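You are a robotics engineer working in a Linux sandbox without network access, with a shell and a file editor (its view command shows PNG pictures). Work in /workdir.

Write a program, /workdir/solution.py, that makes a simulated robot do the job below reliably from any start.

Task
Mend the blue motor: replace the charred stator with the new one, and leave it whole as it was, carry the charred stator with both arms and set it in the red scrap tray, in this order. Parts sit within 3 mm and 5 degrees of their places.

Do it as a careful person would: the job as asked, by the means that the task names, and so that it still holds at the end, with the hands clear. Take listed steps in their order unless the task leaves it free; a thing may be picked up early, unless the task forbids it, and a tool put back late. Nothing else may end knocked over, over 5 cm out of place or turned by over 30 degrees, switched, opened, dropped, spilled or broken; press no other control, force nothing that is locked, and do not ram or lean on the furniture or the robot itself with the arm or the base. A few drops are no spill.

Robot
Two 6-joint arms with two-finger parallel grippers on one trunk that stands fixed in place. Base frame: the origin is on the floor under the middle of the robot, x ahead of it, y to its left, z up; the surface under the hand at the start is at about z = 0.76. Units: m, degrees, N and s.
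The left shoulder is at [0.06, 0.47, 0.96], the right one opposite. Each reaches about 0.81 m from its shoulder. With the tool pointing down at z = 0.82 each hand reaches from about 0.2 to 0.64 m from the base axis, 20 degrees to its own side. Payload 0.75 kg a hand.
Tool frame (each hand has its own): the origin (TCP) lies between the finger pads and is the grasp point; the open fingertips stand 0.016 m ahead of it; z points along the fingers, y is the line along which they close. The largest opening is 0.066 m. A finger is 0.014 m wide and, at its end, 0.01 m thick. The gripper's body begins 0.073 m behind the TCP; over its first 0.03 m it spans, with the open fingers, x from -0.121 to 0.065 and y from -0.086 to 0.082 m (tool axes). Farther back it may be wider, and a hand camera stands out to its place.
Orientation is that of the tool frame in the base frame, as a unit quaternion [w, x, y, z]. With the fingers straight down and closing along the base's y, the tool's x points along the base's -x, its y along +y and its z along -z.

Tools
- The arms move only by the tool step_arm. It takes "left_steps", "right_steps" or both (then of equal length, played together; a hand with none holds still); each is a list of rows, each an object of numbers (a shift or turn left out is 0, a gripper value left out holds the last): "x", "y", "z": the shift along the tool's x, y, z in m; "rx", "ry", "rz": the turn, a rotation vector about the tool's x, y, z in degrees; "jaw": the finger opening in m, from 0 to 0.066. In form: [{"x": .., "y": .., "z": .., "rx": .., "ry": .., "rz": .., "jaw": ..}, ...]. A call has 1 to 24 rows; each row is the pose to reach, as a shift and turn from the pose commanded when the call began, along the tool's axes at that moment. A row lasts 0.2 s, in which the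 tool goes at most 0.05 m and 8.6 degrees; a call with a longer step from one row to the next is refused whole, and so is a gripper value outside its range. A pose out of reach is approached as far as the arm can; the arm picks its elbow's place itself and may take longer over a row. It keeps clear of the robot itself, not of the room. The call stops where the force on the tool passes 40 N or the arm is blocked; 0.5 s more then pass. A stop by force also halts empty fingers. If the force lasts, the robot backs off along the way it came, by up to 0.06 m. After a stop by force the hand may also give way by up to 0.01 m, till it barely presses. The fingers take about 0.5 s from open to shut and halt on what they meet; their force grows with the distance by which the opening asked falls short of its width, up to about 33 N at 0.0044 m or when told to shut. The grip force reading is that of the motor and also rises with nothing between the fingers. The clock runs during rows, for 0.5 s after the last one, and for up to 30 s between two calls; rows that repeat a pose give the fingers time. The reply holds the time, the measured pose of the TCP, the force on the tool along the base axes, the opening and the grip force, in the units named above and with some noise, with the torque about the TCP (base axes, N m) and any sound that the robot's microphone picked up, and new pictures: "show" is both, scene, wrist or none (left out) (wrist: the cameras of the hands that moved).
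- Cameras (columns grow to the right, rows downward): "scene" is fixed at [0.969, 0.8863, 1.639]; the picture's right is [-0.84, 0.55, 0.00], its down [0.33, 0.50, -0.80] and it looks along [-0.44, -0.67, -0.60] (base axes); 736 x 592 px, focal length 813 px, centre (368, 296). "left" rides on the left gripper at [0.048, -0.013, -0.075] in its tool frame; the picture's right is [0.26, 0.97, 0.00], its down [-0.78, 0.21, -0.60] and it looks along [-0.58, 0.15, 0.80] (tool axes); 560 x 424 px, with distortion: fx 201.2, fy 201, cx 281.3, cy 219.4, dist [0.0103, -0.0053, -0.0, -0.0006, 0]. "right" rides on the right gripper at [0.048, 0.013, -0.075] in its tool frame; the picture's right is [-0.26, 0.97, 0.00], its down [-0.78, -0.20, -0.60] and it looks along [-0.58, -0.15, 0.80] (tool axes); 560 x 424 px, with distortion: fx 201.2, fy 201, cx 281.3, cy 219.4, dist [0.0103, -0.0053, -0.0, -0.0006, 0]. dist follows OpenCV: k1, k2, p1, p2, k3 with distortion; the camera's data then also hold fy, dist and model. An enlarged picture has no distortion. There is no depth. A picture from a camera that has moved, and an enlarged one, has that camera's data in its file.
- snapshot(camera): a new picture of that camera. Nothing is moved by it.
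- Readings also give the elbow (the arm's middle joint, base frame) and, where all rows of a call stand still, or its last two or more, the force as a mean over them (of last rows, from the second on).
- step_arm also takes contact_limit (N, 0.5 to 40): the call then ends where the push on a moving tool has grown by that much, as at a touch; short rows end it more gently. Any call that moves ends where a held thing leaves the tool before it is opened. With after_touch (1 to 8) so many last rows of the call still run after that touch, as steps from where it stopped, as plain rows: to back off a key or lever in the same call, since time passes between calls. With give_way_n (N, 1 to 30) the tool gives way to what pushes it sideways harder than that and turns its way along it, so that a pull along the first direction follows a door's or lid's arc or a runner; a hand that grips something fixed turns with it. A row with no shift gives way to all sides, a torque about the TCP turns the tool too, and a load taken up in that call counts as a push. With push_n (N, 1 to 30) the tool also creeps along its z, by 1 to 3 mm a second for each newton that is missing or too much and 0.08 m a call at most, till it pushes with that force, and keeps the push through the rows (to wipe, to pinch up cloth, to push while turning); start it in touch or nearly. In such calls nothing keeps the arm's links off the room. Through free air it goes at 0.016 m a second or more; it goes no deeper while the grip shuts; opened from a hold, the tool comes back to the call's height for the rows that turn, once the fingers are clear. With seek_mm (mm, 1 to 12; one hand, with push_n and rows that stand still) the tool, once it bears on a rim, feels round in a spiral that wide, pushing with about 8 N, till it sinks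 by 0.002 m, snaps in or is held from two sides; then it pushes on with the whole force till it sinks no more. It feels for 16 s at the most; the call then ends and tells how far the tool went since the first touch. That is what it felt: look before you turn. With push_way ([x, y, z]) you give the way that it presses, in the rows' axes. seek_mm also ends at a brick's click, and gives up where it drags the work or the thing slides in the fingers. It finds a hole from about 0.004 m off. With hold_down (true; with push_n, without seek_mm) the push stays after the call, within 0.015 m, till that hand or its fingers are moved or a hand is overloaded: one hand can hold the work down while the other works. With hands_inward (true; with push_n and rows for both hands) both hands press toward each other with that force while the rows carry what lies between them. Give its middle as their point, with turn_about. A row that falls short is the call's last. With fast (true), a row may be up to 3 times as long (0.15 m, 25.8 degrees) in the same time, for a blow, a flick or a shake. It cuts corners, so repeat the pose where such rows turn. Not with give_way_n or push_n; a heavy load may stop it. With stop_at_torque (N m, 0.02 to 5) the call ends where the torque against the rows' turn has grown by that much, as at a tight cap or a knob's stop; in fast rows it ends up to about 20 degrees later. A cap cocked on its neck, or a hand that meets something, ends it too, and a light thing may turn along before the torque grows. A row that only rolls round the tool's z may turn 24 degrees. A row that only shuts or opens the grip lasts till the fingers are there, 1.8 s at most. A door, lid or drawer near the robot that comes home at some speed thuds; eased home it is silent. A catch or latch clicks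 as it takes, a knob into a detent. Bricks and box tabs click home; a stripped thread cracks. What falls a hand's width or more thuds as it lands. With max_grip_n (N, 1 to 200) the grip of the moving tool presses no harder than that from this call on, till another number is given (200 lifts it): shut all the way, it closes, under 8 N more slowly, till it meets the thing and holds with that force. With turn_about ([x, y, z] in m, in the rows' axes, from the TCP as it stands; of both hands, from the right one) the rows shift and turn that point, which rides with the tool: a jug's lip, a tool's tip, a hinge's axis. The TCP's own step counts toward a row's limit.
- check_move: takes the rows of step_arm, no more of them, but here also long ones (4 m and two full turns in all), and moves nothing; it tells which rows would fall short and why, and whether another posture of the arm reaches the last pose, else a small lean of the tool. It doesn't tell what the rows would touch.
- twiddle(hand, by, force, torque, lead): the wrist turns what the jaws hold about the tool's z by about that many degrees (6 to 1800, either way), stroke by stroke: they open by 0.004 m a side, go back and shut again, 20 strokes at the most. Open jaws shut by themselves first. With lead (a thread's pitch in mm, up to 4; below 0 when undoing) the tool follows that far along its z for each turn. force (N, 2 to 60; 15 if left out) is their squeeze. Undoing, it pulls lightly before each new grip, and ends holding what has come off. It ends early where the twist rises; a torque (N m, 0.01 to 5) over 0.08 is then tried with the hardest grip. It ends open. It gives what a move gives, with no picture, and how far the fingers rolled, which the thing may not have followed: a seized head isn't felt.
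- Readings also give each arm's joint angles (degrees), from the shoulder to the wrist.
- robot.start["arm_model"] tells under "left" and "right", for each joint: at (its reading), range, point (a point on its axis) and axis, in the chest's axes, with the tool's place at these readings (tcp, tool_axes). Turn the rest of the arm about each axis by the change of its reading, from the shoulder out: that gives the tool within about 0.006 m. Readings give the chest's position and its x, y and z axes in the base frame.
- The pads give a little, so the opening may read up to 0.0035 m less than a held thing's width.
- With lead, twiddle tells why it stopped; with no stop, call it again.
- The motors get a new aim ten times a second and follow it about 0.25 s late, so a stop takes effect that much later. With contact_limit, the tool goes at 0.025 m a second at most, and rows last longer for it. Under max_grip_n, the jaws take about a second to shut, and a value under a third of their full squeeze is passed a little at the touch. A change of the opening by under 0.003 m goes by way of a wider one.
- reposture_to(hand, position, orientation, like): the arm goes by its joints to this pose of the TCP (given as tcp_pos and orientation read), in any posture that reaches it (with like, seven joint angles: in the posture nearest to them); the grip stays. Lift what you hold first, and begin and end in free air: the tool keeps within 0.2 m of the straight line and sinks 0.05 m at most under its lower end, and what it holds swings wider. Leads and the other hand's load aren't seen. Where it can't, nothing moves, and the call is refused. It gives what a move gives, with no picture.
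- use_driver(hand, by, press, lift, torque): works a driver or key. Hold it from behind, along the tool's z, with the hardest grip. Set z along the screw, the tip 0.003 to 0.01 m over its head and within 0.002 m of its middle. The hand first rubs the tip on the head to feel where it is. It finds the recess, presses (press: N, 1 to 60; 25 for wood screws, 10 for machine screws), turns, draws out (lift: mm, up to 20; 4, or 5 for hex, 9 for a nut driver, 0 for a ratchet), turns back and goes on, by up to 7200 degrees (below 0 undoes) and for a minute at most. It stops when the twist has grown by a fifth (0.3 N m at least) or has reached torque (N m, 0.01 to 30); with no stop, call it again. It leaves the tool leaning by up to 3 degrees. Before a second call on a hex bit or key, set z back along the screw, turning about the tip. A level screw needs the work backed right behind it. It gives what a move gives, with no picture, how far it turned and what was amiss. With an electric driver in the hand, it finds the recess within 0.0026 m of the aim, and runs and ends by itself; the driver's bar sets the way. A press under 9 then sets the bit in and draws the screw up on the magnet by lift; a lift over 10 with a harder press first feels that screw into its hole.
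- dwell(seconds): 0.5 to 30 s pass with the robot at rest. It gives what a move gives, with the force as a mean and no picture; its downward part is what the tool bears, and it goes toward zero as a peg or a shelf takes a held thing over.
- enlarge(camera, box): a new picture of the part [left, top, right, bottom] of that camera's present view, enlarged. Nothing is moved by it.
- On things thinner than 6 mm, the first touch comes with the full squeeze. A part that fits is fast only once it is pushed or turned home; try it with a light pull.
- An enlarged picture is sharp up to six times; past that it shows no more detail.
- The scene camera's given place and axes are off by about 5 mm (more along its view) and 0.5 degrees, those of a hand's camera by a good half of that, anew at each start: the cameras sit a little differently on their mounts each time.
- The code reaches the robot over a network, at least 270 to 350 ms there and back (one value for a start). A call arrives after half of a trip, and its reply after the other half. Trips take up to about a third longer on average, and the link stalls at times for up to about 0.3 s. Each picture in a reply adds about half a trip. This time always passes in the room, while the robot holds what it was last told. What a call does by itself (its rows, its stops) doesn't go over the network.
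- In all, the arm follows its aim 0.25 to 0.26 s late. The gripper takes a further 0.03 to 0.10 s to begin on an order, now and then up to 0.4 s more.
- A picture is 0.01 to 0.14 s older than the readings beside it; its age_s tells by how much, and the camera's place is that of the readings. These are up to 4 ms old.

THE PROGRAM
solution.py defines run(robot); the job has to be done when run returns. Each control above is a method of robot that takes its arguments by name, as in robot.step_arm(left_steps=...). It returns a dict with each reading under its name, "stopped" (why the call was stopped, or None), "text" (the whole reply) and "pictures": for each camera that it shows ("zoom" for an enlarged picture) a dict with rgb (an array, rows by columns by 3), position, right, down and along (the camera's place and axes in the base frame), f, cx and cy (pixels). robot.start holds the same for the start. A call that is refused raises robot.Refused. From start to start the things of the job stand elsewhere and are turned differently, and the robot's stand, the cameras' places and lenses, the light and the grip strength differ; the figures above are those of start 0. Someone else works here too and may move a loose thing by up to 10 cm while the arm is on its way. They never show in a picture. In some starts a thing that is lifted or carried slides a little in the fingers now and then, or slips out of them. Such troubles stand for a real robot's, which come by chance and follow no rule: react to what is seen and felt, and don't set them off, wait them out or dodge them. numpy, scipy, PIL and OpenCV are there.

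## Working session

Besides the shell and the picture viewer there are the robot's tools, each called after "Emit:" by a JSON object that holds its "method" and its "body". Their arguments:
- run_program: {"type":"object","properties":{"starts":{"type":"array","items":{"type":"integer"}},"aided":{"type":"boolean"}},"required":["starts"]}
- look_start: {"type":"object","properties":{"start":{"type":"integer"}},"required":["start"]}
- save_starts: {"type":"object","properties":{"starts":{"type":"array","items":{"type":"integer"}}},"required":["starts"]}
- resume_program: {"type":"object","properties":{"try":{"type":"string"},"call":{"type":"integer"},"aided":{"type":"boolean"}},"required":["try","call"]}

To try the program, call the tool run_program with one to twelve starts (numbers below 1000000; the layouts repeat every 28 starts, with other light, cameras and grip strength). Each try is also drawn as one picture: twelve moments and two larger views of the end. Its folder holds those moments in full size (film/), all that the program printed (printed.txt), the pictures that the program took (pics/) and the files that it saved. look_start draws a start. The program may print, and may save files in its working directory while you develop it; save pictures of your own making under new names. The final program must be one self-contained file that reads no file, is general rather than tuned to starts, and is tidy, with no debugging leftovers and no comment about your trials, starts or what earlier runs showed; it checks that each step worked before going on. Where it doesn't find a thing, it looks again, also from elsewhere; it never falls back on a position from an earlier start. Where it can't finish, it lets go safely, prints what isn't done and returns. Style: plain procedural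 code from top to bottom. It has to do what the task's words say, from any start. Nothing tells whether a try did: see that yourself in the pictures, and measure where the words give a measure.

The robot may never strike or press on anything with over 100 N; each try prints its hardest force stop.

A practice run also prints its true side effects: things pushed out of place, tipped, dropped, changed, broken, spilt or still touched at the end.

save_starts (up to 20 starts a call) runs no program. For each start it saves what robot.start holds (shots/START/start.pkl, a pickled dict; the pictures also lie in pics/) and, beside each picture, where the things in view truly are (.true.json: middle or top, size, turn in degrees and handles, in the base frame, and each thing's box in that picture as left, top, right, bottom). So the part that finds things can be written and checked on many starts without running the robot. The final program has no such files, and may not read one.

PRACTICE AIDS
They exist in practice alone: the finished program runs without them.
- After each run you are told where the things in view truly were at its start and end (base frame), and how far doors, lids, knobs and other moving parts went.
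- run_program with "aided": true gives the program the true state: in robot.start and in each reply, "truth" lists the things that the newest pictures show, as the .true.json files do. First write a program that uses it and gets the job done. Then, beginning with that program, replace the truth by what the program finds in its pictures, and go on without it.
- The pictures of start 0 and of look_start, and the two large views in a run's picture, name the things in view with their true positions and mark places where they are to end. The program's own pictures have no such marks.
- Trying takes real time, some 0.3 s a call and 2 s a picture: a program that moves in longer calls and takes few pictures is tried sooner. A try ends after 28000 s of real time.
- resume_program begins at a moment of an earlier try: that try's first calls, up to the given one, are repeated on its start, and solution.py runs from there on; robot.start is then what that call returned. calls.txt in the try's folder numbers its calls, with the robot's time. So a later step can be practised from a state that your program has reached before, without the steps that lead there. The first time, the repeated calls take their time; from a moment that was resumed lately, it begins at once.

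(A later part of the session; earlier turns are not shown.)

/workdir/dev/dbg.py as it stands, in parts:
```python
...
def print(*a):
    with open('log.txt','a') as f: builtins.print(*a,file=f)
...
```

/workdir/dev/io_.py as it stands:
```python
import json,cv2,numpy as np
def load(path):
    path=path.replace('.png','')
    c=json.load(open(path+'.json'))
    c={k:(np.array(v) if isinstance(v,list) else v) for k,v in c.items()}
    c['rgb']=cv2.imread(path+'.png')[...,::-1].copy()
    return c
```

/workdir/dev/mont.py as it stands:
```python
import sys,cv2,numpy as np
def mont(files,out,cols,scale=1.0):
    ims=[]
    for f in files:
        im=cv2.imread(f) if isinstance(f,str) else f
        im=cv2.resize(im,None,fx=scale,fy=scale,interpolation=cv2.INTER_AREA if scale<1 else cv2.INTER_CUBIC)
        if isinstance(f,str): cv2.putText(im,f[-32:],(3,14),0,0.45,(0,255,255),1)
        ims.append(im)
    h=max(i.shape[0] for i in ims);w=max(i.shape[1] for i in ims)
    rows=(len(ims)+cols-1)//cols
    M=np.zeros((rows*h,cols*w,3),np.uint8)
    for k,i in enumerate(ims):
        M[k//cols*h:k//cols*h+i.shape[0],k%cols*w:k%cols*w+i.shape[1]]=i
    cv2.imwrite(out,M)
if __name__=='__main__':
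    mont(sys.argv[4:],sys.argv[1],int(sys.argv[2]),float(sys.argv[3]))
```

```bash
cd /workdir; cat dev/p4_look.py dev/p5_hands.py
```

```text
# ---------------------------------------------------------------- looking

def upright(point):
    return point, np.eye(3)


def has_corners(shape):
    return "blocks" in shape


def scene_view(robot, point=None, half=0.14):
    """The scene camera's picture, or an enlarged one around a point, placed as the hands found it."""
    if point is None:
        picture = note(robot.snapshot(camera="scene"))["pictures"]["scene"]
        world["camera"] = {key: picture[key] for key in ("position", "right", "down", "along", "f", "cx", "cy")}
        world["corner"] = np.array(picture["rgb"].shape[1::-1])
    else:
        camera, point = world["camera"], point - world["offset"]
        size = camera["f"] * half / ((point - camera["position"]) @ camera["along"]) * np.array([1, 0.8])
        corner = np.clip(project(camera, point) - size, 0, world["corner"] - 2 * size)
        box = [int(x) for x in np.r_[corner, corner + 2 * size]]
        picture = note(robot.enlarge(camera="scene", box=box))["pictures"]["zoom"]
    return prepare(dict(picture, position=picture["position"] + world["offset"]))


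def locate(view, shape, guess, unsure=0.012, lean=0.2, others=()):
    """A part's pose in a scene picture, at the height of the guess, and how well the picture bears it out."""
    cover = doubt(view, guess, unsure, 0.008, lean, 0, 14 * has_corners(shape))
    pose, share, paint = fit(view, shape, guess, cover, others)
    show(view, [(shape, pose)], "scene", share, paint)  #D
    ray = pose[0] + pose[1][:, 2] * 0.04 - view["position"]
    return (pose[0] + ray * (guess[0][2] - pose[0][2]) / ray[2], pose[1]), share + paint


def find(robot, name, shape, height, others=()):
    """The pose of a standing part: where it was last, else wherever the scene camera shows it."""
    half = 0.2 if shape is TRAY else 0.15
    guesses = [(flat(world[name][0]) + UP * height, world[name][1])] if name in world else []
    for again in range(3):
        for guess in guesses:
            view = scene_view(robot, guess[0] + UP * 0.04, half)
            pose, merit = locate(view, shape, guess, others=others)
            if merit > 1.1:
                world[name], world["view"] = pose, view
                log_found(name, pose)  #D
                return pose
        require(again < 2, f"the {name} isn't seen")
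        view = scene_view(robot)
        guesses = [(place, world[name][1] if name in world else about_z(90))
                   for place in likely_places(view, shape, height)
                   if all(np.linalg.norm(flat(place - other[1][0])) > 0.06 for other in others if other[0] is shape)]


def hand_view(robot, hand):
    """A new picture from a hand's camera, placed by the fingers' mount and the hand's true orientation."""
    view = prepare(note(robot.snapshot(camera=hand))["pictures"][hand])
    point, turn = tool(hand)
    error = turn @ slant[hand] @ turn.T
    view["position"] = point + error @ (view["position"] - point - turn @ mount[hand])
    for axis in ("right", "down", "along"):
        view[axis] = error @ view[axis]
    hide_fingers(view, true_tool(hand), opening(hand))
    return view


def calibrate_mount(hand, picture):
    point, turn = tool(hand)
    pose = fit(prepare(picture), finger_edges(opening(hand)), (point, turn), np.diag([0.003] * 3 + [1e-4] * 3) ** 2)[0]
    mount[hand] = (pose[0] - point) @ turn


def sight(robot, hand, shape, guess, rough=False, others=()):
    """Where an upright part stands for this hand; its uprightness corrects the hand's slant."""
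    view = hand_view(robot, hand)
    cover = doubt(view, guess, 0.02 if rough else 0.005, 0.008 if rough else 0.004, 0.3, 3 if rough else 1.5,
                  4 * has_corners(shape))
    pose, share, paint = fit(view, shape, guess, cover, others)
    show(view, [(shape, pose)], hand, share, paint)  #D
    require(share > 0.35 and share + paint > 0.8, f"the {hand} hand doesn't see its part")
    level = swing(pose[1][:, 2], UP)
    slant[hand] = tool(hand)[1].T @ level @ true_tool(hand)[1]
    return tool(hand)[0] + level @ (pose[0] - tool(hand)[0]), level @ pose[1]
# ---------------------------------------------------------------- gripping and dragging

HIGH_GRIP, LOW_GRIP = 0.134, 0.087      # where the hands hold a stator's shaft, over its foot


def grip_pitch(hand, point, level):
    return level_pitch(hand, flat(point) + UP * 0.89) if level else bent_pitch(hand, flat(point) + UP * 0.89)


def shaft_pose(hand, foot, height, level, back=0.0):
    """A hand's pose for gripping a shaft from the side, or that far back from it."""
    point = foot + UP * (height + back * 0.4) - back * outward(hand, foot)
    turn = facing(hand, point, grip_pitch(hand, point, level))[1]
    return point - 0.002 * turn[:, 0], turn


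def near_shaft(robot, foot, grips):
    """Brings the hands close to a stator; tells where each sees its foot. grips: by hand, (height, level)."""
    seen = {hand: foot for hand in grips}
    for hand in grips:
        travel(robot, hand, shaft_pose(hand, foot, *grips[hand], 0.13))
    for back in (0.12, 0.05):
        settle(robot, {hand: shaft_pose(hand, seen[hand], *grips[hand], back) for hand in grips}, 0.02, 0.02, 0.04)
        seen = {hand: sight(robot, hand, STATOR, upright(seen[hand]), back > 0.1)[0] for hand in grips}
    return seen


def grip_shaft(robot, foot, grips):
    seen = near_shaft(robot, foot, grips)
    settle(robot, {hand: shaft_pose(hand, seen[hand], *grips[hand], 0.02) for hand in grips}, 0.02)
    seen = {hand: sight(robot, hand, STATOR, upright(seen[hand]))[0] for hand in grips}
    settle(robot, {hand: shaft_pose(hand, seen[hand], *grips[hand]) for hand in grips}, 0.0025)
    for hand in grips: rep(hand, "at shaft", shaft_pose(hand, seen[hand], *grips[hand])[0])  #D
    jaws(robot, grips, 0)
    require(all(0.012 < opening(hand) < 0.017 for hand in grips), "the fingers missed the shaft")


def leave_shaft(robot, hands):
    relax(robot, hands)
    jaws(robot, hands, 0.04)
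    move(robot, {hand: (tool(hand)[0] + UP * 0.035 - 0.07 * outward(hand, tool(hand)[0]), true_tool(hand)[1])
                 for hand in hands}, 0.012)


def touch_down(robot, hand, point, press=0.008):
    """Lowers a hand over a point until it bears on what is under it."""
    for _ in range(10):
        before = tool(hand)[0]
        shift(robot, [hand], 0.8 * flat(point - before) - UP * 0.006)
        rep(hand, "down")  #D
        if tool(hand)[0][2] > before[2] - 0.002 and sag([hand]) < -press:
            return
    require(False, "the fingers find nothing to bear on")


def grip_hub(robot, shape, foot, pitch):
    """Grips the cover's hub from above with the right hand; tells where that hand saw the cover's foot."""
    hand = "right"
    for height in (0.2, 0.14, 0.075):
        point = foot + UP * height
        pose = facing(hand, point, max(pitch, easy_pitch(hand, point)))
        if height == 0.2:
            travel(robot, hand, pose)
        settle(robot, {hand: pose}, 0.02, 0.02, OPEN)
        foot = sight(robot, hand, shape, upright(foot), height == 0.2)[0]
    turn = facing(hand, foot, pitch)[1]
    point = foot + UP * 0.036 - 0.011 * turn[:, 2] - 0.0034 * turn[:, 0]
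    settle(robot, {hand: (point + UP * 0.006, turn)}, jaw=0.056)
    touch_down(robot, hand, point, 0.005)
    jaws(robot, [hand], 0)
    rep(hand, "hub")  #D
    require(0.04 < opening(hand) < 0.047, "the fingers missed the cover's hub")
    return foot


def slide(robot, hand, by, twist=0.0):
    """Drags what a hand holds over the bench, and then takes the sideways strain out of the arm."""
    goal, turn = tool(hand)[0] + by, about_z(twist) @ true_tool(hand)[1]
    for gain in (1.0, 0.7, 0.7, 0.8, 1.0, 1.0, 1.0):
        miss = flat(goal - tool(hand)[0])
        if np.linalg.norm(miss) < 0.0035:
            break
        stopped = move(robot, {hand: (tool(hand)[0] + gain * miss, turn)}, 0.004)
        rep(hand, "slide", goal)  #D
        if stopped:
            break
    shift(robot, [hand], flat(tool(hand)[0] - aim[hand][0]), 0.01)


def drag_tray(robot, tray, by, twist=0.0, others=()):
    """Pinches the tray's left wall, where the pull passes through its middle, and drags it."""
    hand, ahead = "left", np.clip(0.1 * by[0] / (by[1] + 1e-9), -0.03, 0.06)

    def pinch_pose(pose, height, back=0.0):
        turn = about_z(wrap(heading(pose[1][:, 0]), 90))
        return pose[0] + turn @ [ahead - back, 0.0985 - back / 2, height], turn @ pointing(0, 24)

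    travel(robot, hand, pinch_pose(tray, 0.2, 0.13))
    for height, back in ((0.2, 0.13), (0.11, 0.05)):
        settle(robot, {hand: pinch_pose(tray, height, back * (not others))}, 0.02, 0.02, 0.034)
        tray = sight(robot, hand, TRAY, tray, height == 0.2, others)
    settle(robot, {hand: pinch_pose(tray, 0.065)}, 0.003, 0.02)
    settle(robot, {hand: pinch_pose(tray, 0.031)}, 0.003, 0.008)
    jaws(robot, [hand], 0)
    rep(hand, "tray")  #D
    require(0.0012 < opening(hand) < 0.007, "the fingers missed the tray's wall")
    lever = flat(tool(hand)[0] - tray[0])
    slide(robot, hand, by + about_z(twist) @ lever - lever, twist)
    jaws(robot, [hand], 0.02)


def drag_empty_rest(robot, rest, by):
    """Sets the shut fingertips in the rest's hole and drags it."""
    hand = "left" if rest[0][1] + by[1] / 2 > 0 else "right"
    pitch = max(easy_pitch(hand, point + UP * 0.04) for point in (rest[0], rest[0] + by))
    for height, back in ((0.16, 0.09), (0.09, 0.03)):
        pose = facing(hand, rest[0] + UP * height - back * outward(hand, rest[0]), pitch)
        if height == 0.16:
            travel(robot, hand, pose)
        settle(robot, {hand: pose}, 0.02, 0.02, OPEN)
        rest = sight(robot, hand, REST, rest, height == 0.16)
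    turn = facing(hand, rest[0], pitch)[1]
    point = rest[0] + UP * 0.03 - 0.012 * turn[:, 2] - 0.0034 * turn[:, 0]
    settle(robot, {hand: (point + UP * 0.012, turn)}, 0.003, jaw=0.0)
    touch_down(robot, hand, point, 0.006)
    slide(robot, hand, by)


# ---------------------------------------------------------------- carrying
# A load is a dict: its hands, the upper one of them, their offset from its foot and their wrist angles.

def carried(load):
    """Where the foot of a load is."""
    return middle(load["hands"]) - load["offset"]


def glide(robot, load, by, speed=0.003):
    """Shifts a load. A cover keeps its turn; round a shaft the hands follow their arms."""
    goals = {}
    for hand in load["hands"]:
        point = tool(hand)[0] + by
        if "turn" not in load and np.linalg.norm(by[:2]) > 0.02:
            load[hand][0] = -grip_pitch(hand, point, hand != load["upper"])
        goals[hand] = (point, load["turn"]) if "turn" in load else wrist_pose(hand, point, load[hand])
    stopped = move(robot, goals, speed)
    log_glide(load)  #D
    require(all(opening(hand) > load["width"] for hand in goals), "the load slipped out of the fingers")
    return stopped


def take_stator(robot, name, foot, upper):
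    lower = "left" if upper == "right" else "right"
    grip_shaft(robot, foot, {upper: (HIGH_GRIP, False), lower: (LOW_GRIP, True)})
    load = {hand: wrist_angles(hand, true_tool(hand)) for hand in BOTH}
    world["load"] = dict(load, name=name, hands=BOTH, upper=upper, offset=middle(BOTH) - foot, width=0.011)
    return world["load"]


def hoist(robot, load, height):
    """Lifts by short steps. Far out the shoulders can't lift a stator, so the elbows do, on a slant away from them."""
    start = carried(load)
    far = sum(np.linalg.norm(flat(start - SHOULDER[hand])) for hand in load["hands"]) > 1.29
    for _ in range(16):
        foot = carried(load)
        if foot[2] > height - 0.003:
            return
        rise = min(height - foot[2] + 0.002, 0.048 - sag(load["hands"]), 0.022)
        drift = flat(start - foot) + outward(load["upper"], start) * 0.5 * far * (foot[2] + 0.012 - start[2])
        glide(robot, load, UP * rise + 0.7 * drift, 0.004)
    require(False, "the load doesn't come up")


def carry(robot, load, target, tolerance=0.003, stride=0.06, speed=0.003):
    """Takes a load level to a place."""
    for _ in range(12):
        miss = target - carried(load)
        distance = np.linalg.norm(miss[:2])
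        if distance < tolerance:
            return
        rise = np.clip(miss[2], -0.004, min(0.01, 0.045 - sag(load["hands"])))
        glide(robot, load, flat(miss) * min(1, stride / distance) + UP * rise, speed)
    require(distance < 0.01, "the load doesn't get to its place")


def lower(robot, load, target, stride=0.025):
    """Lowers a load over a place until it stands on something; tells how far over that place its foot is."""
    for _ in range(24):
        before = carried(load)
        step = np.clip(before[2] - target[2] - 0.004, 0.007, stride)
        glide(robot, load, 0.7 * flat(target - before) - UP * step)
        if carried(load)[2] > before[2] - 0.002 and sag(load["hands"]) < -0.006:
            break
    return carried(load)[2] - target[2]
```

```bash
cd /workdir; cat dev/p6_job.py dev/dbg.py dev/e13.py dev/e14.py dev/res.py
```

```text
# ---------------------------------------------------------------- the job
# The heights of the parts' feet.

IN_MOTOR, ON_REST, IN_TRAY, ON_MOTOR = 0.765, 0.781, 0.764, 0.796


def spot(name, height=BENCH):
    """A working place. Both arms can lift a stator only close to the bench's edge, midway between them."""
    ahead, left = dict(motor=([0.05, 0.045, 0.035], [-0.15, -0.135, -0.125]),
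                       rest=([0.165, 0.155, 0.145], [-0.005, 0.01, 0.02]),
                       cover=([0.11, 0.11, 0.11], [-0.38, -0.37, -0.36]),
                       aside=([0.04, 0.035, 0.025], [0.085, 0.095, 0.105]),
                       waiting=([0.035, 0.03, 0.025], [-0.02, -0.02, -0.025]),
                       tray=([0.07, 0.06, 0.045], [0.185, 0.175, 0.16]))[name]
    edge, edges = world["edge"], [0.388, 0.438, 0.488]
    return np.array([edge + np.interp(edge, edges, ahead), np.interp(edge, edges, left), height])


def gap(a, b):
    return np.linalg.norm(flat(a - b))


def get_bearings(robot):
    """Ties the scene camera to the hands by the new stator, which all three see, and finds the bench's edge."""
    scene_view(robot)
    foot = find(robot, "new stator", STATOR, ON_REST)[0]
    seen = near_shaft(robot, foot, {hand: (HIGH_GRIP, False) for hand in BOTH})
    offset = flat(np.mean(list(seen.values()), 0) - find(robot, "new stator", STATOR, ON_REST)[0])
    require(np.linalg.norm(offset) < 0.06, "the cameras disagree about the new stator")
    world["offset"] = world["offset"] + offset
    world["new stator"] = upright(world["new stator"][0] + offset)
    stand_by(robot)
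    world["edge"] = bench_edge(scene_view(robot))
    print("offset", offset, "edge", world["edge"], seen)  #D
    return True


def clear_tray(robot):
    """Drags the tray left of the place where the charred stator is set aside."""
    tray = find(robot, "tray", TRAY, BENCH)
    world.setdefault("tray's home", tray)
    yaw = np.radians(wrap(heading(tray[1][:, 0]), 90))
    least = spot("aside")[1] + 0.18 + 0.1 * abs(np.sin(yaw))
    if tray[0][1] > least - 0.006:
        return True
    drag_tray(robot, tray, np.array([0, least + 0.006 - tray[0][1], 0]))


def push_rest_back(robot):
    """Drags the new stator, on its rest, behind the places where the motor and the charred stator will stand."""
    foot = find(robot, "new stator", STATOR, ON_REST)[0]
    world.setdefault("rest's home", flat(foot) + UP * BENCH)
    if gap(foot, spot("rest")) < 0.009:
        return True
    grip_shaft(robot, foot, {"left": (LOW_GRIP, False)})
    slide(robot, "left", flat(spot("rest") - foot))
    leave_shaft(robot, ["left"])


def take_cover(robot, shape, foot, pitch):
    grip_hub(robot, shape, foot, pitch)
    world["load"] = dict(name="cover", hands=["right"], upper="right", offset=tool("right")[0] - foot,
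                         turn=true_tool("right")[1], width=0.038)
    return world["load"]


def open_motor(robot):
    """Drags the motor between the arms, pulls its cover off and lays that aside."""
    foot = find(robot, "motor", MOTOR, ON_MOTOR)[0]
    world.setdefault("motor's home", foot)
    target = spot("motor", ON_MOTOR) + 0.5 * flat(world["new stator"][0] - spot("rest"))
    pitch = max(easy_pitch("right", foot + UP * 0.05), easy_pitch("right", target + UP * 0.19))
    load = take_cover(robot, MOTOR, foot, pitch)
    slide(robot, "right", target - foot)
    mark("pop")  #D
    for _ in range(12):
        seat = carried(load)
        glide(robot, load, UP * 0.006 + 0.4 * flat(target - seat))
        if carried(load)[2] > ON_MOTOR + 0.003:
            break
    world["housing"] = upright(flat(seat) + UP * BENCH)
    for height in (0.012, 0.03, 0.06, 0.1, 0.135):
        glide(robot, load, flat(seat - carried(load)) + UP * (ON_MOTOR + height - carried(load)[2]), 0.005)
    hoist(robot, load, ON_MOTOR + 0.13)
    carry(robot, load, spot("cover", ON_MOTOR + 0.135), 0.01, 0.3, 0.01)
    glide(robot, load, spot("cover", BENCH + 0.025) - carried(load), 0.01)
    lower(robot, load, spot("cover"))
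    world["cover"] = upright(carried(load))
    jaws(robot, ["right"], 0.06)
    world["load"], world["charred stator"] = None, world["housing"]
    return True


def shift_stator(robot, name, height, target, upper, clearance):
    """Carries a stator with both hands from where it stands, at that height, to a place."""
    foot = find(robot, name, STATOR, height)[0]
    load = take_stator(robot, name, foot, upper)
    mark("gripped")  #D
    hoist(robot, load, clearance)
    carry(robot, load, flat(target) + UP * clearance)
    lower(robot, load, target)
    world[name] = upright(carried(load))
    leave_shaft(robot, BOTH)
    world["load"] = None


def take_out_charred(robot):
    find(robot, "housing", HOUSING, BENCH)  #D
    shift_stator(robot, "charred stator", IN_MOTOR, spot("aside"), "right", 0.82)
    return True


def put_in_new(robot):
    seat = find(robot, "housing", HOUSING, BENCH)[0] + UP * (IN_MOTOR - BENCH)
    foot = find(robot, "new stator", STATOR, ON_REST)[0]
    world["rest"] = upright(flat(foot) + UP * BENCH)
    load = take_stator(robot, "new stator", foot, "left")
    mark("gripped")  #D
    hoist(robot, load, 0.82)
    carry(robot, load, flat(seat) + UP * 0.82)
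    mark("over")  #D
    for _ in range(3):
        glide(robot, load, 0.7 * flat(seat - carried(load)) + UP * (0.798 - carried(load)[2]))
    pose, merit = locate(scene_view(robot, seat + UP * 0.07), STATOR, upright(carried(load)), 0.006, 2)
    print("hover", pose[0], carried(load), seat, merit)  #D
    load["offset"] = middle(BOTH) - (pose[0] + flat(pose[1][:, 2]) * 0.02)
    carry(robot, load, flat(seat) + UP * 0.798, 0.0015)
    print("left over", lower(robot, load, seat, 0.008))  #D
    world["new stator"] = upright(carried(load))
    leave_shaft(robot, BOTH)
    world["load"] = None
    return True
# ---- development only
np.set_printoptions(precision=4,suppress=True,linewidth=200)
TRUTH={};COUNT=[0]
TOP,BOT,CH,NEW,REST_,TRAY_='blue fan top cover','blue fan bottom cover','charred stator','new stator','stator rest','red scrap tray'
NAMES={'motor':TOP,'cover':TOP,'housing':BOT,'charred stator':CH,'new stator':NEW,'rest':REST_,'tray':TRAY_}
import builtins,pickle,base64
def print(*a):
    with open('log.txt','a') as f: builtins.print(*a,file=f)
def log_reply(r):
    for t in r.get('truth') or []: TRUTH[t['name']]=t
    if r.get('stopped'): print('   STOP',r['time'],r['stopped'][:200])
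    for l in r.get('text','').split('\n'):
        if l and not re.match(r'(time|left_|right_|chest|left joints|right joints|picture|truth|stops so|stopped in)',l): r.get('time') and print('   TEXT',r['time'],l[:200])
def tfoot(n):
    t=TRUTH[n];return np.array([t['centre'][0],t['centre'][1],t['foot_top_z'][0]])
def tline(*names):
    return ' | '.join(f"{n.replace('blue fan ','').replace('stator rest','rest')[:4]} {tfoot(n)} y{TRUTH[n].get('yaw'):.0f} t{TRUTH[n].get('tilt')}" for n in names if n in TRUTH)
def tr(*names): print('     T',tline(*names))
def force(h): return np.array(now[h+'_wrist_force'])
def rep(h,tag='',*more):
    p,R=true_tool(h)
    print(f"{tag} {h[0]} t={now['time']} p={p} a={wrist_angles(h,(p,R)).round().astype(int)} F={force(h).round().astype(int)} o={opening(h)} lag={((aim[h][0]-p)*1000).round().astype(int)} w={now[h+'_joint angles'][5]:.0f}",*more)
def log_glide(load):
    print(f"  g {CALLS[0]} {carried(load)}",*[f"{h[0]} F{force(h).round().astype(int)} lag{((aim[h][0]-tool(h)[0])*1000).round().astype(int)} o{opening(h)*1000:.1f}" for h in load['hands']],'T',tline(NAMES[load['name']],BOT))
def log_found(name,pose):
    print('   FOUND',name,pose[0],f'{heading(pose[1][:,0]):.0f}','T',tline(NAMES[name]))
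def show(view,items,tag='',*info):
    COUNT[0]+=1;scale=1.15 if view['rgb'].shape[1]<600 else 0.88
    im=cv2.resize(view['rgb'][...,::-1],None,fx=scale,fy=scale,interpolation=cv2.INTER_CUBIC)
    for k,(shape,pose) in enumerate(items):
        pts=outline(view,shape,pose,[i for i in items if i[1] is not pose])[0]
        for u in (project(view,placed(pose,pts))+0.5)*scale-0.5: cv2.circle(im,tuple(int(round(x*8)) for x in u),8,[(0,255,0),(0,255,255),(255,0,255),(255,255,0)][k%4],-1,cv2.LINE_AA,3)
    txt=f"{COUNT[0]} c{CALLS[0]} {tag} "+' '.join(f'{x:.2f}' for x in info)
    cv2.putText(im,txt,(3,im.shape[0]-8),0,0.55,(0,0,0),3);cv2.putText(im,txt,(3,im.shape[0]-8),0,0.55,(0,255,255),1)
    cv2.imwrite(f'v{COUNT[0]:03d}.jpg',im,[1,88])
    print('   V',txt,*[f'{p[0]} lean {np.degrees(p[1][:2,2]).round(1)}' for s,p in items])
RESUME=None;CALLS=[0]
class Proxy:
    def __init__(s,robot,n=0): s.robot=robot;s.n=n;s.start=robot.start;s.Refused=robot.Refused
    def __getattr__(s,name):
        def f(**kw):
            blob=pickle.dumps(dict(aim=aim,mount=mount,slant=slant,world={k:v for k,v in world.items() if k!='view'},TRUTH=TRUTH,COUNT=COUNT[0]))
            with open('states.pkl','ab') as o: pickle.dump((s.n,blob),o)
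            s.n+=1;CALLS[0]=s.n
            return getattr(s.robot,name)(**kw)
        return f
def mark(tag): print(f'== {tag} call {CALLS[0]} t={now["time"]}',tline(TOP,BOT,CH,NEW,REST_,TRAY_))
def resume(robot):
    n,blob=RESUME;st=pickle.loads(base64.b64decode(blob))
    aim.update(st['aim']);mount.update(st['mount']);slant.update(st['slant']);TRUTH.update(st['TRUTH']);COUNT[0]=st['COUNT'];world.update(st['world']);CALLS[0]=n;note(robot.start)
    return Proxy(robot,n)
def begin(robot):
    note(robot.start);world.update(offset=np.zeros(3),load=None)
    for h in BOTH:
        slant[h]=np.eye(3);aim[h]=tool(h);calibrate_mount(h,robot.start['pictures'][h])
    return Proxy(robot)
def steps(robot,*todo):
    import traceback
    try:
        for step in todo:
            for k in range(3):
                mark(step.__name__);stand_by(robot)
                if step(robot): break
        stand_by(robot);robot.snapshot(camera='scene');mark('end')
    except Exception as e: print('FAILED',traceback.format_exc()[-600:]);mark('failed');robot.dwell(seconds=0.5)
def run(robot):
    steps(begin(robot),get_bearings,clear_tray,push_rest_back,open_motor,take_out_charred,put_in_new)
def run(robot):
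    robot=resume(robot);load=world['load'];log_glide(load)
    shift(robot,BOTH,UP*-0.002);log_glide(load)
    c=np.zeros(3)
    for r in (0.008,0.012,0.016):
        for a in range(0,361,45):
            p=r*about_z(a)[:,0];shift(robot,BOTH,p-c,0.004);c=p;log_glide(load)
    shift(robot,BOTH,-c,0.004);log_glide(load)
    leave_shaft(robot,BOTH);tr(NEW,BOT)
import sys,pickle,base64
run,n=sys.argv[1],int(sys.argv[2]);f=open(f'/workdir/runs/{run}/states.pkl','rb');S={}
while True:
    try: k,b=pickle.load(f);S[k]=b
    except EOFError: break
open('/workdir/solution.py','a').write(f'\nRESUME=({n},{base64.b64encode(S[n])!r})\n')
```

View /workdir/start0/pics/000_scene.png

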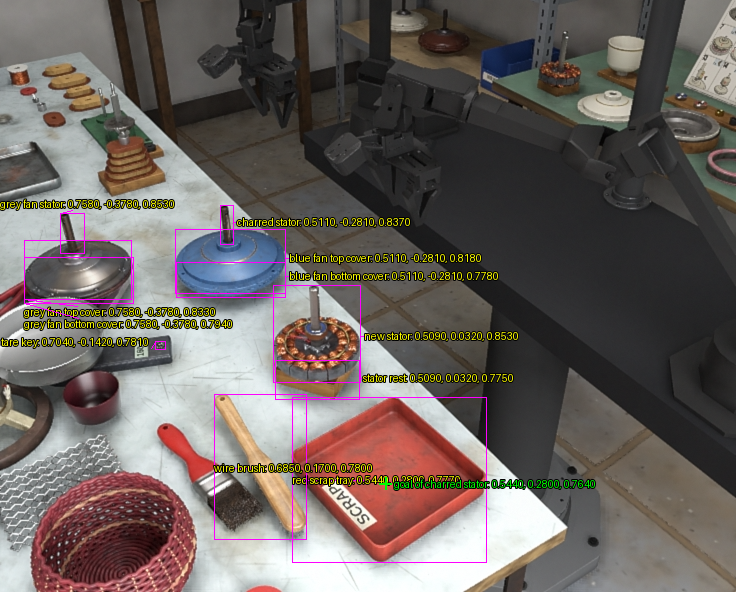

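```bash
cd /workdir; ls runs | tail -12; ls runs/030_start0 runs/030_start0/film; cat dev/vt.py dev/t5.py; cat shots/0/pics/*scene*.true.json | head -120
```

```text
026_start8
027_start0
027_start13
027_start17
027_start22
027_start5
027_start8
028_start0
028_start8
029_start0
029_start8
030_start0
runs/030_start0:
calls.txt
film
film.png
log.txt
printed.txt
solution.py
states.pkl

runs/030_start0/film:
00_0s.png
01_18s.png
02_42s.png
03_61s.png
04_80s.png
05_102s.png
06_124s.png
07_156s.png
08_187s.png
09_221s.png
10_276s.png
11_317s.png
import sys,time;sys.path.insert(0,'/workdir/dev')
from io_ import *
from mont import mont
import glob
for f in sorted(glob.glob('/workdir/dev/p[0-9]_*.py')): exec(compile(open(f).read(),f,'exec'))
np.set_printoptions(precision=4,suppress=True,linewidth=200)
def draw(view,items,scale=1.5,crop=None):
    im=cv2.resize(view['rgb'][...,::-1],None,fx=scale,fy=scale,interpolation=cv2.INTER_CUBIC)
    if 'clear' in view: 
        m=cv2.resize(view['clear'],(im.shape[1],im.shape[0]))<0.5;im[m]=(im[m]*0.6+np.array([40,0,40])).astype('uint8')
    for k,(shape,pose) in enumerate(items):
        pts=outline(view,shape,pose,[i for i in items if i[1] is not pose])[0]
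        for u in (project(view,placed(pose,pts))+0.5)*scale-0.5: cv2.circle(im,tuple(int(round(x*8)) for x in u),9,[(0,255,0),(0,255,255),(255,0,255),(255,255,0)][k%4],-1,cv2.LINE_AA,3)
    return im
MA={'right':(np.array([0.0481,0.0128,-0.0747]),np.array([[-0.2563,0.9666,0],[-0.7758,-0.2054,-0.5965],[-0.5766,-0.1532,0.8026]])),
'left':(np.array([0.0484,-0.0128,-0.0746]),np.array([[0.2564,0.9666,0],[-0.7759,0.2057,-0.5963],[-0.5764,0.1529,0.8028]]))}
def tool_of(c,h):
    P,A=MA[h];R=np.array([c['right'],c['down'],c['along']]).T@A
    u,_,v=np.linalg.svd(R);R=u@v
    return c['position']-R@P,R
from vt import *
import json
def topv(view,pose,h,R=0.11,res=0.0005):
    a=np.arange(R,-R,-res);X,Y=np.meshgrid(a,a,indexing='ij')
    P=pose[0]+np.stack([X,Y,np.full_like(X,h)],-1)
    return sample(view['rgb'],project(view,P))[...,::-1]
ims=[]
for s in (0,5,8,17,22,13):
    d=f'/workdir/runs/027_start{s}/pics/'
    T={t['name']:t for t in json.load(open(f'/workdir/shots/{s}/pics/000_scene.true.json'))['things']}
    for f,n,shape,h in (('002_zoom','blue fan top cover',MOTOR,0.005),('003_zoom','new stator',STATOR,0.044)):
        v=prepare(load(d+f));t=T[n];g=(np.array(t['centre'][:2]+t['foot_top_z'][:1]),np.eye(3))
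        p,sh,pa=fit(v,shape,g,doubt(v,g,0.015,0.015,0.1,0))
        print(s,n,((p[0]-g[0])*1000).round(1),round(sh,2),round(pa,2),t['yaw'])
        im=topv(v,p,h,0.11 if h<0.01 else 0.075,0.0005 if h<0.01 else 0.075/220)[:440,:440].copy();cv2.putText(im,f"{s} {t['yaw']}",(5,20),0,0.6,(0,255,255),2);ims.append(im)
mont(ims,'/workdir/dev/m1.png',4,1.0)
{"time_s": 0.0, "things": [{"name": "blue fan bottom cover", "centre": [0.511, -0.281, 0.778], "size": [0.196, 0.196, 0.036], "yaw": -90.0, "tilt": 0, "foot_top_z": [0.76, 0.796], "box": [176, 262, 285, 297]}, {"name": "new stator", "centre": [0.509, 0.032, 0.853], "size": [0.135, 0.135, 0.145], "yaw": -55.0, "tilt": 0, "foot_top_z": [0.781, 0.926], "handles": [[0.509, 0.032, 0.889]], "box": [273, 285, 360, 382]}, {"name": "blue fan top cover", "centre": [0.511, -0.281, 0.818], "size": [0.196, 0.196, 0.044], "yaw": -90.0, "tilt": 0, "foot_top_z": [0.796, 0.84], "box": [175, 229, 285, 293]}, {"name": "charred stator", "centre": [0.511, -0.281, 0.837], "size": [0.135, 0.135, 0.145], "yaw": -90.0, "tilt": 0, "foot_top_z": [0.765, 0.91], "handles": [[0.511, -0.281, 0.873]], "box": [220, 205, 233, 244]}, {"name": "scrap", "top": [0.544, 0.28, 0.764], "size": [0.194, 0.184], "yaw": -85.0}, {"name": "stator rest", "centre": [0.509, 0.032, 0.775], "size": [0.1, 0.1, 0.03], "yaw": -55.0, "tilt": 0, "foot_top_z": [0.76, 0.79], "box": [275, 360, 359, 399]}, {"name": "red scrap tray", "centre": [0.544, 0.28, 0.777], "size": [0.2, 0.19, 0.035], "yaw": -85.0, "tilt": 0, "foot_top_z": [0.76, 0.795], "box": [292, 397, 486, 562]}, {"name": "grey fan top cover", "centre": [0.758, -0.378, 0.833], "size": [0.18, 0.18, 0.043], "yaw": 130.0, "tilt": 0, "foot_top_z": [0.812, 0.855], "box": [24, 240, 131, 299]}, {"name": "wire brush", "centre": [0.685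, 0.17, 0.78], "size": [0.266, 0.03, 0.04], "yaw": 87.0, "tilt": 0, "foot_top_z": [0.76, 0.8], "handles": [[0.681, 0.094, 0.793]], "box": [214, 394, 306, 539]}, {"name": "grey fan stator", "centre": [0.758, -0.378, 0.853], "size": [0.124, 0.124, 0.145], "yaw": 130.0, "tilt": 0, "foot_top_z": [0.781, 0.926], "box": [60, 213, 84, 253]}, {"name": "grey fan bottom cover", "centre": [0.758, -0.378, 0.794], "size": [0.184, 0.184, 0.036], "yaw": 130.0, "tilt": 0, "foot_top_z": [0.776, 0.812], "box": [24, 257, 133, 303]}, {"name": "tare key", "centre": [0.704, -0.142, 0.781], "handles": [[0.704, -0.142, 0.783]], "moves": "slides", "axis": [0.0, 0.0, -1.0], "now": -0.0, "shut_open": [0.0, 0.002], "box": [155, 341, 165, 349]}]}
```

```bash
cd /workdir; python3 - <<'E'
import json,glob
for s in range(28):
    T={}
    for f in glob.glob(f'shots/{s}/pics/*.true.json'):
        for t in json.load(open(f))['things']: T[t['name']]=t
    g=lambda n:(f"{T[n]['centre'][0]:.3f},{T[n]['centre'][1]:+.3f} y{T[n]['yaw']:+5.0f}" if n in T else '-')
    c=json.load(open(f'shots/{s}/pics/000_scene.json'))
    print(s,g('blue fan top cover'),'ch',T['charred stator']['yaw'],'|',g('new stator'),'rest',T['stator rest']['yaw'],'|',g('red scrap tray'),'| cam',[round(x,2) for x in c['position']])
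E
cat dev/io_.py; ls runs/027_start0/pics runs/029_start0/pics | tr '\n' ' '
```

```text
0 0.511,-0.281 y  -90 ch -90.0 | 0.509,+0.032 y  -55 rest -55.0 | 0.544,+0.280 y  -85 | cam [0.97, 0.89, 1.64]
1 0.521,-0.183 y  -88 ch -88.0 | 0.529,+0.028 y  -81 rest -81.0 | 0.508,+0.230 y  -91 | cam [1.26, 0.56, 1.61]
2 0.478,-0.226 y  -97 ch -97.0 | 0.502,+0.013 y  -82 rest -82.0 | 0.528,+0.290 y  -88 | cam [0.8, 0.36, 1.65]
3 0.486,-0.246 y  -73 ch -73.0 | 0.515,-0.018 y  -97 rest -97.0 | - | cam [0.86, 0.55, 1.54]
4 0.502,-0.203 y  -94 ch -94.0 | 0.524,+0.006 y  -78 rest -78.0 | 0.528,+0.239 y  -78 | cam [0.92, 0.44, 1.51]
5 0.517,-0.200 y  -95 ch -95.0 | 0.549,+0.010 y  -93 rest -93.0 | 0.580,+0.220 y  -95 | cam [1.24, -0.64, 1.53]
6 0.508,-0.211 y  -95 ch -95.0 | 0.510,+0.016 y -128 rest -128.0 | 0.547,+0.282 y  -91 | cam [0.77, -0.62, 1.41]
7 0.490,-0.181 y  -71 ch -71.0 | 0.526,+0.032 y  -88 rest -88.0 | 0.520,+0.256 y  -95 | cam [0.96, 0.5, 1.42]
8 0.558,-0.193 y  -92 ch -92.0 | 0.571,-0.003 y  -91 rest -91.0 | 0.581,+0.195 y  -82 | cam [0.99, 0.47, 1.41]
9 0.534,-0.256 y  -98 ch -98.0 | 0.578,-0.057 y  -91 rest -91.0 | 0.589,+0.173 y  -92 | cam [1.21, -0.08, 1.36]
10 0.551,-0.234 y  -95 ch -95.0 | 0.530,+0.024 y  -94 rest -94.0 | 0.592,+0.274 y  -88 | cam [1.18, 0.28, 1.39]
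11 0.509,-0.346 y  -91 ch -91.0 | 0.524,-0.048 y -117 rest -117.0 | 0.510,+0.207 y  -87 | cam [0.88, 0.42, 1.54]
12 0.497,-0.227 y  -87 ch -87.0 | 0.506,+0.002 y  -98 rest -98.0 | 0.515,+0.277 y  -82 | cam [1.13, 0.26, 1.41]
13 0.502,-0.195 y  -98 ch -98.0 | 0.548,+0.026 y  -96 rest -96.0 | 0.548,+0.297 y  -90 | cam [1.07, 0.4, 1.42]
14 0.566,-0.216 y  -90 ch -90.0 | 0.536,+0.012 y  -92 rest -92.0 | 0.564,+0.222 y  -90 | cam [1.06, 0.35, 1.45]
15 0.549,-0.240 y  -98 ch -98.0 | 0.568,-0.021 y -106 rest -106.0 | 0.590,+0.228 y  -95 | cam [1.14, -0.21, 1.47]
16 0.585,-0.268 y -109 ch -109.0 | 0.571,-0.017 y  -76 rest -76.0 | 0.616,+0.275 y  -92 | cam [0.98, 0.6, 1.43]
17 0.560,-0.219 y  -89 ch -89.0 | 0.558,-0.013 y  -81 rest -81.0 | - | cam [0.96, 0.34, 1.57]
18 0.472,-0.220 y  -77 ch -77.0 | 0.557,-0.005 y  -78 rest -78.0 | 0.527,+0.293 y -105 | cam [1.02, 0.33, 1.53]
19 0.560,-0.246 y  -93 ch -93.0 | 0.521,-0.017 y  -75 rest -75.0 | 0.575,+0.210 y  -99 | cam [1.01, 0.27, 1.55]
20 0.562,-0.218 y  -88 ch -88.0 | 0.531,-0.028 y  -84 rest -84.0 | 0.570,+0.224 y  -91 | cam [0.98, -0.34, 1.53]
21 0.561,-0.223 y  -89 ch -89.0 | 0.557,-0.002 y  -98 rest -98.0 | - | cam [0.94, 0.46, 1.51]
22 0.511,-0.199 y  -94 ch -94.0 | 0.508,+0.046 y -112 rest -112.0 | - | cam [0.95, -1.19, 1.81]
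23 0.537,-0.216 y  -91 ch -91.0 | 0.585,+0.000 y  -89 rest -89.0 | 0.552,+0.241 y  -91 | cam [1.02, 0.01, 1.59]
24 0.503,-0.196 y  -97 ch -97.0 | 0.511,+0.019 y -111 rest -111.0 | 0.510,+0.254 y  -94 | cam [1.06, 0.71, 1.71]
25 0.501,-0.182 y  -81 ch -81.0 | 0.529,+0.039 y  -78 rest -78.0 | 0.540,+0.283 y  -98 | cam [1.1, -0.06, 1.5]
26 0.509,-0.202 y  -95 ch -95.0 | 0.528,+0.018 y  -56 rest -56.0 | 0.538,+0.263 y  -85 | cam [1.04, -0.43, 1.36]
27 0.497,-0.254 y  -94 ch -94.0 | 0.463,-0.056 y  -88 rest -88.0 | 0.530,+0.188 y -102 | cam [1.06, 0.25, 1.45]
import json,cv2,numpy as np
def load(path):
    path=path.replace('.png','')
    c=json.load(open(path+'.json'))
    c={k:(np.array(v) if isinstance(v,list) else v) for k,v in c.items()}
    c['rgb']=cv2.imread(path+'.png')[...,::-1].copy()
    return c
runs/027_start0/pics: 000_left.json 000_left.png 000_right.json 000_right.png 000_scene.json 000_scene.png 001_scene.json 001_scene.png 002_zoom.json 002_zoom.png 003_zoom.json 003_zoom.png 004_zoom.json 004_zoom.png  runs/029_start0/pics: 000_left.json 000_left.png 000_right.json 000_right.png 000_scene.json 000_scene.png 003_scene.json 003_scene.png 004_scene.json 004_scene.png 005_zoom.json 005_zoom.png 010_left.json 010_left.png 011_right.json 011_right.png 013_left.json 013_left.png 014_right.json 014_right.png 016_zoom.json 016_zoom.png 022_scene.json 022_scene.png 023_scene.json 023_scene.png 024_zoom.json 024_zoom.png 025_zoom.json 025_zoom.png 029_left.json 029_left.png 031_left.json 031_left.png 033_left.json 033_left.png 051_zoom.json 051_zoom.png 052_scene.json 052_scene.png 053_zoom.json 053_zoom.png 057_right.json 057_right.png 059_right.json 059_right.png 061_right.json 061_right.png 111_zoom.json 111_zoom.png 112_zoom.json 112_zoom.png 117_right.json 117_right.png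 118_left.json 118_left.png 120_right.json 120_right.png 121_left.json 121_left.png 124_right.json 124_right.png 125_left.json 125_left.png 158_zoom.json 158_zoom.png 159_zoom.json 159_zoom.png 164_left.json 164_left.png 165_right.json 165_right.png 167_left.json 167_left.png 168_right.json 168_right.png 170_left.json 170_left.png 171_right.json 171_right.png 188_zoom.json 188_zoom.png 209_scene.json 209_scene.png 
```

```bash
cd /workdir; python3 dev/t5.py
```

```text
0 blue fan top cover [-2.7  0.5  3.6] 0.7 0.95 -90.0
0 new stator [-3.9 -4.2 -0. ] 0.81 0.89 -55.0
5 blue fan top cover [  0.3 -13.  -17.2] 0.75 0.96 -95.0
5 new stator [ -4.1  -9.5 -23.8] 0.77 0.75 -93.0
8 blue fan top cover [11.5 -3.7  1.8] 0.69 0.97 -92.0
8 new stator [ 7.1 -7.  -1.4] 0.75 0.77 -91.0
17 blue fan top cover [1.3 9.  7.6] 0.74 0.95 -89.0
17 new stator [-3.7  1.6 -4.1] 0.8 0.89 -81.0
22 blue fan top cover [10.9 -8.2  3.3] 0.71 0.98 -94.0
22 new stator [ 7.4  1.4 -5.5] 0.77 0.83 -112.0
13 blue fan top cover [ 9.1 -6.4 -0.1] 0.61 0.98 -98.0
13 new stator [ -1.9 -13.9 -13.5] 0.65 0.81 -96.0
```

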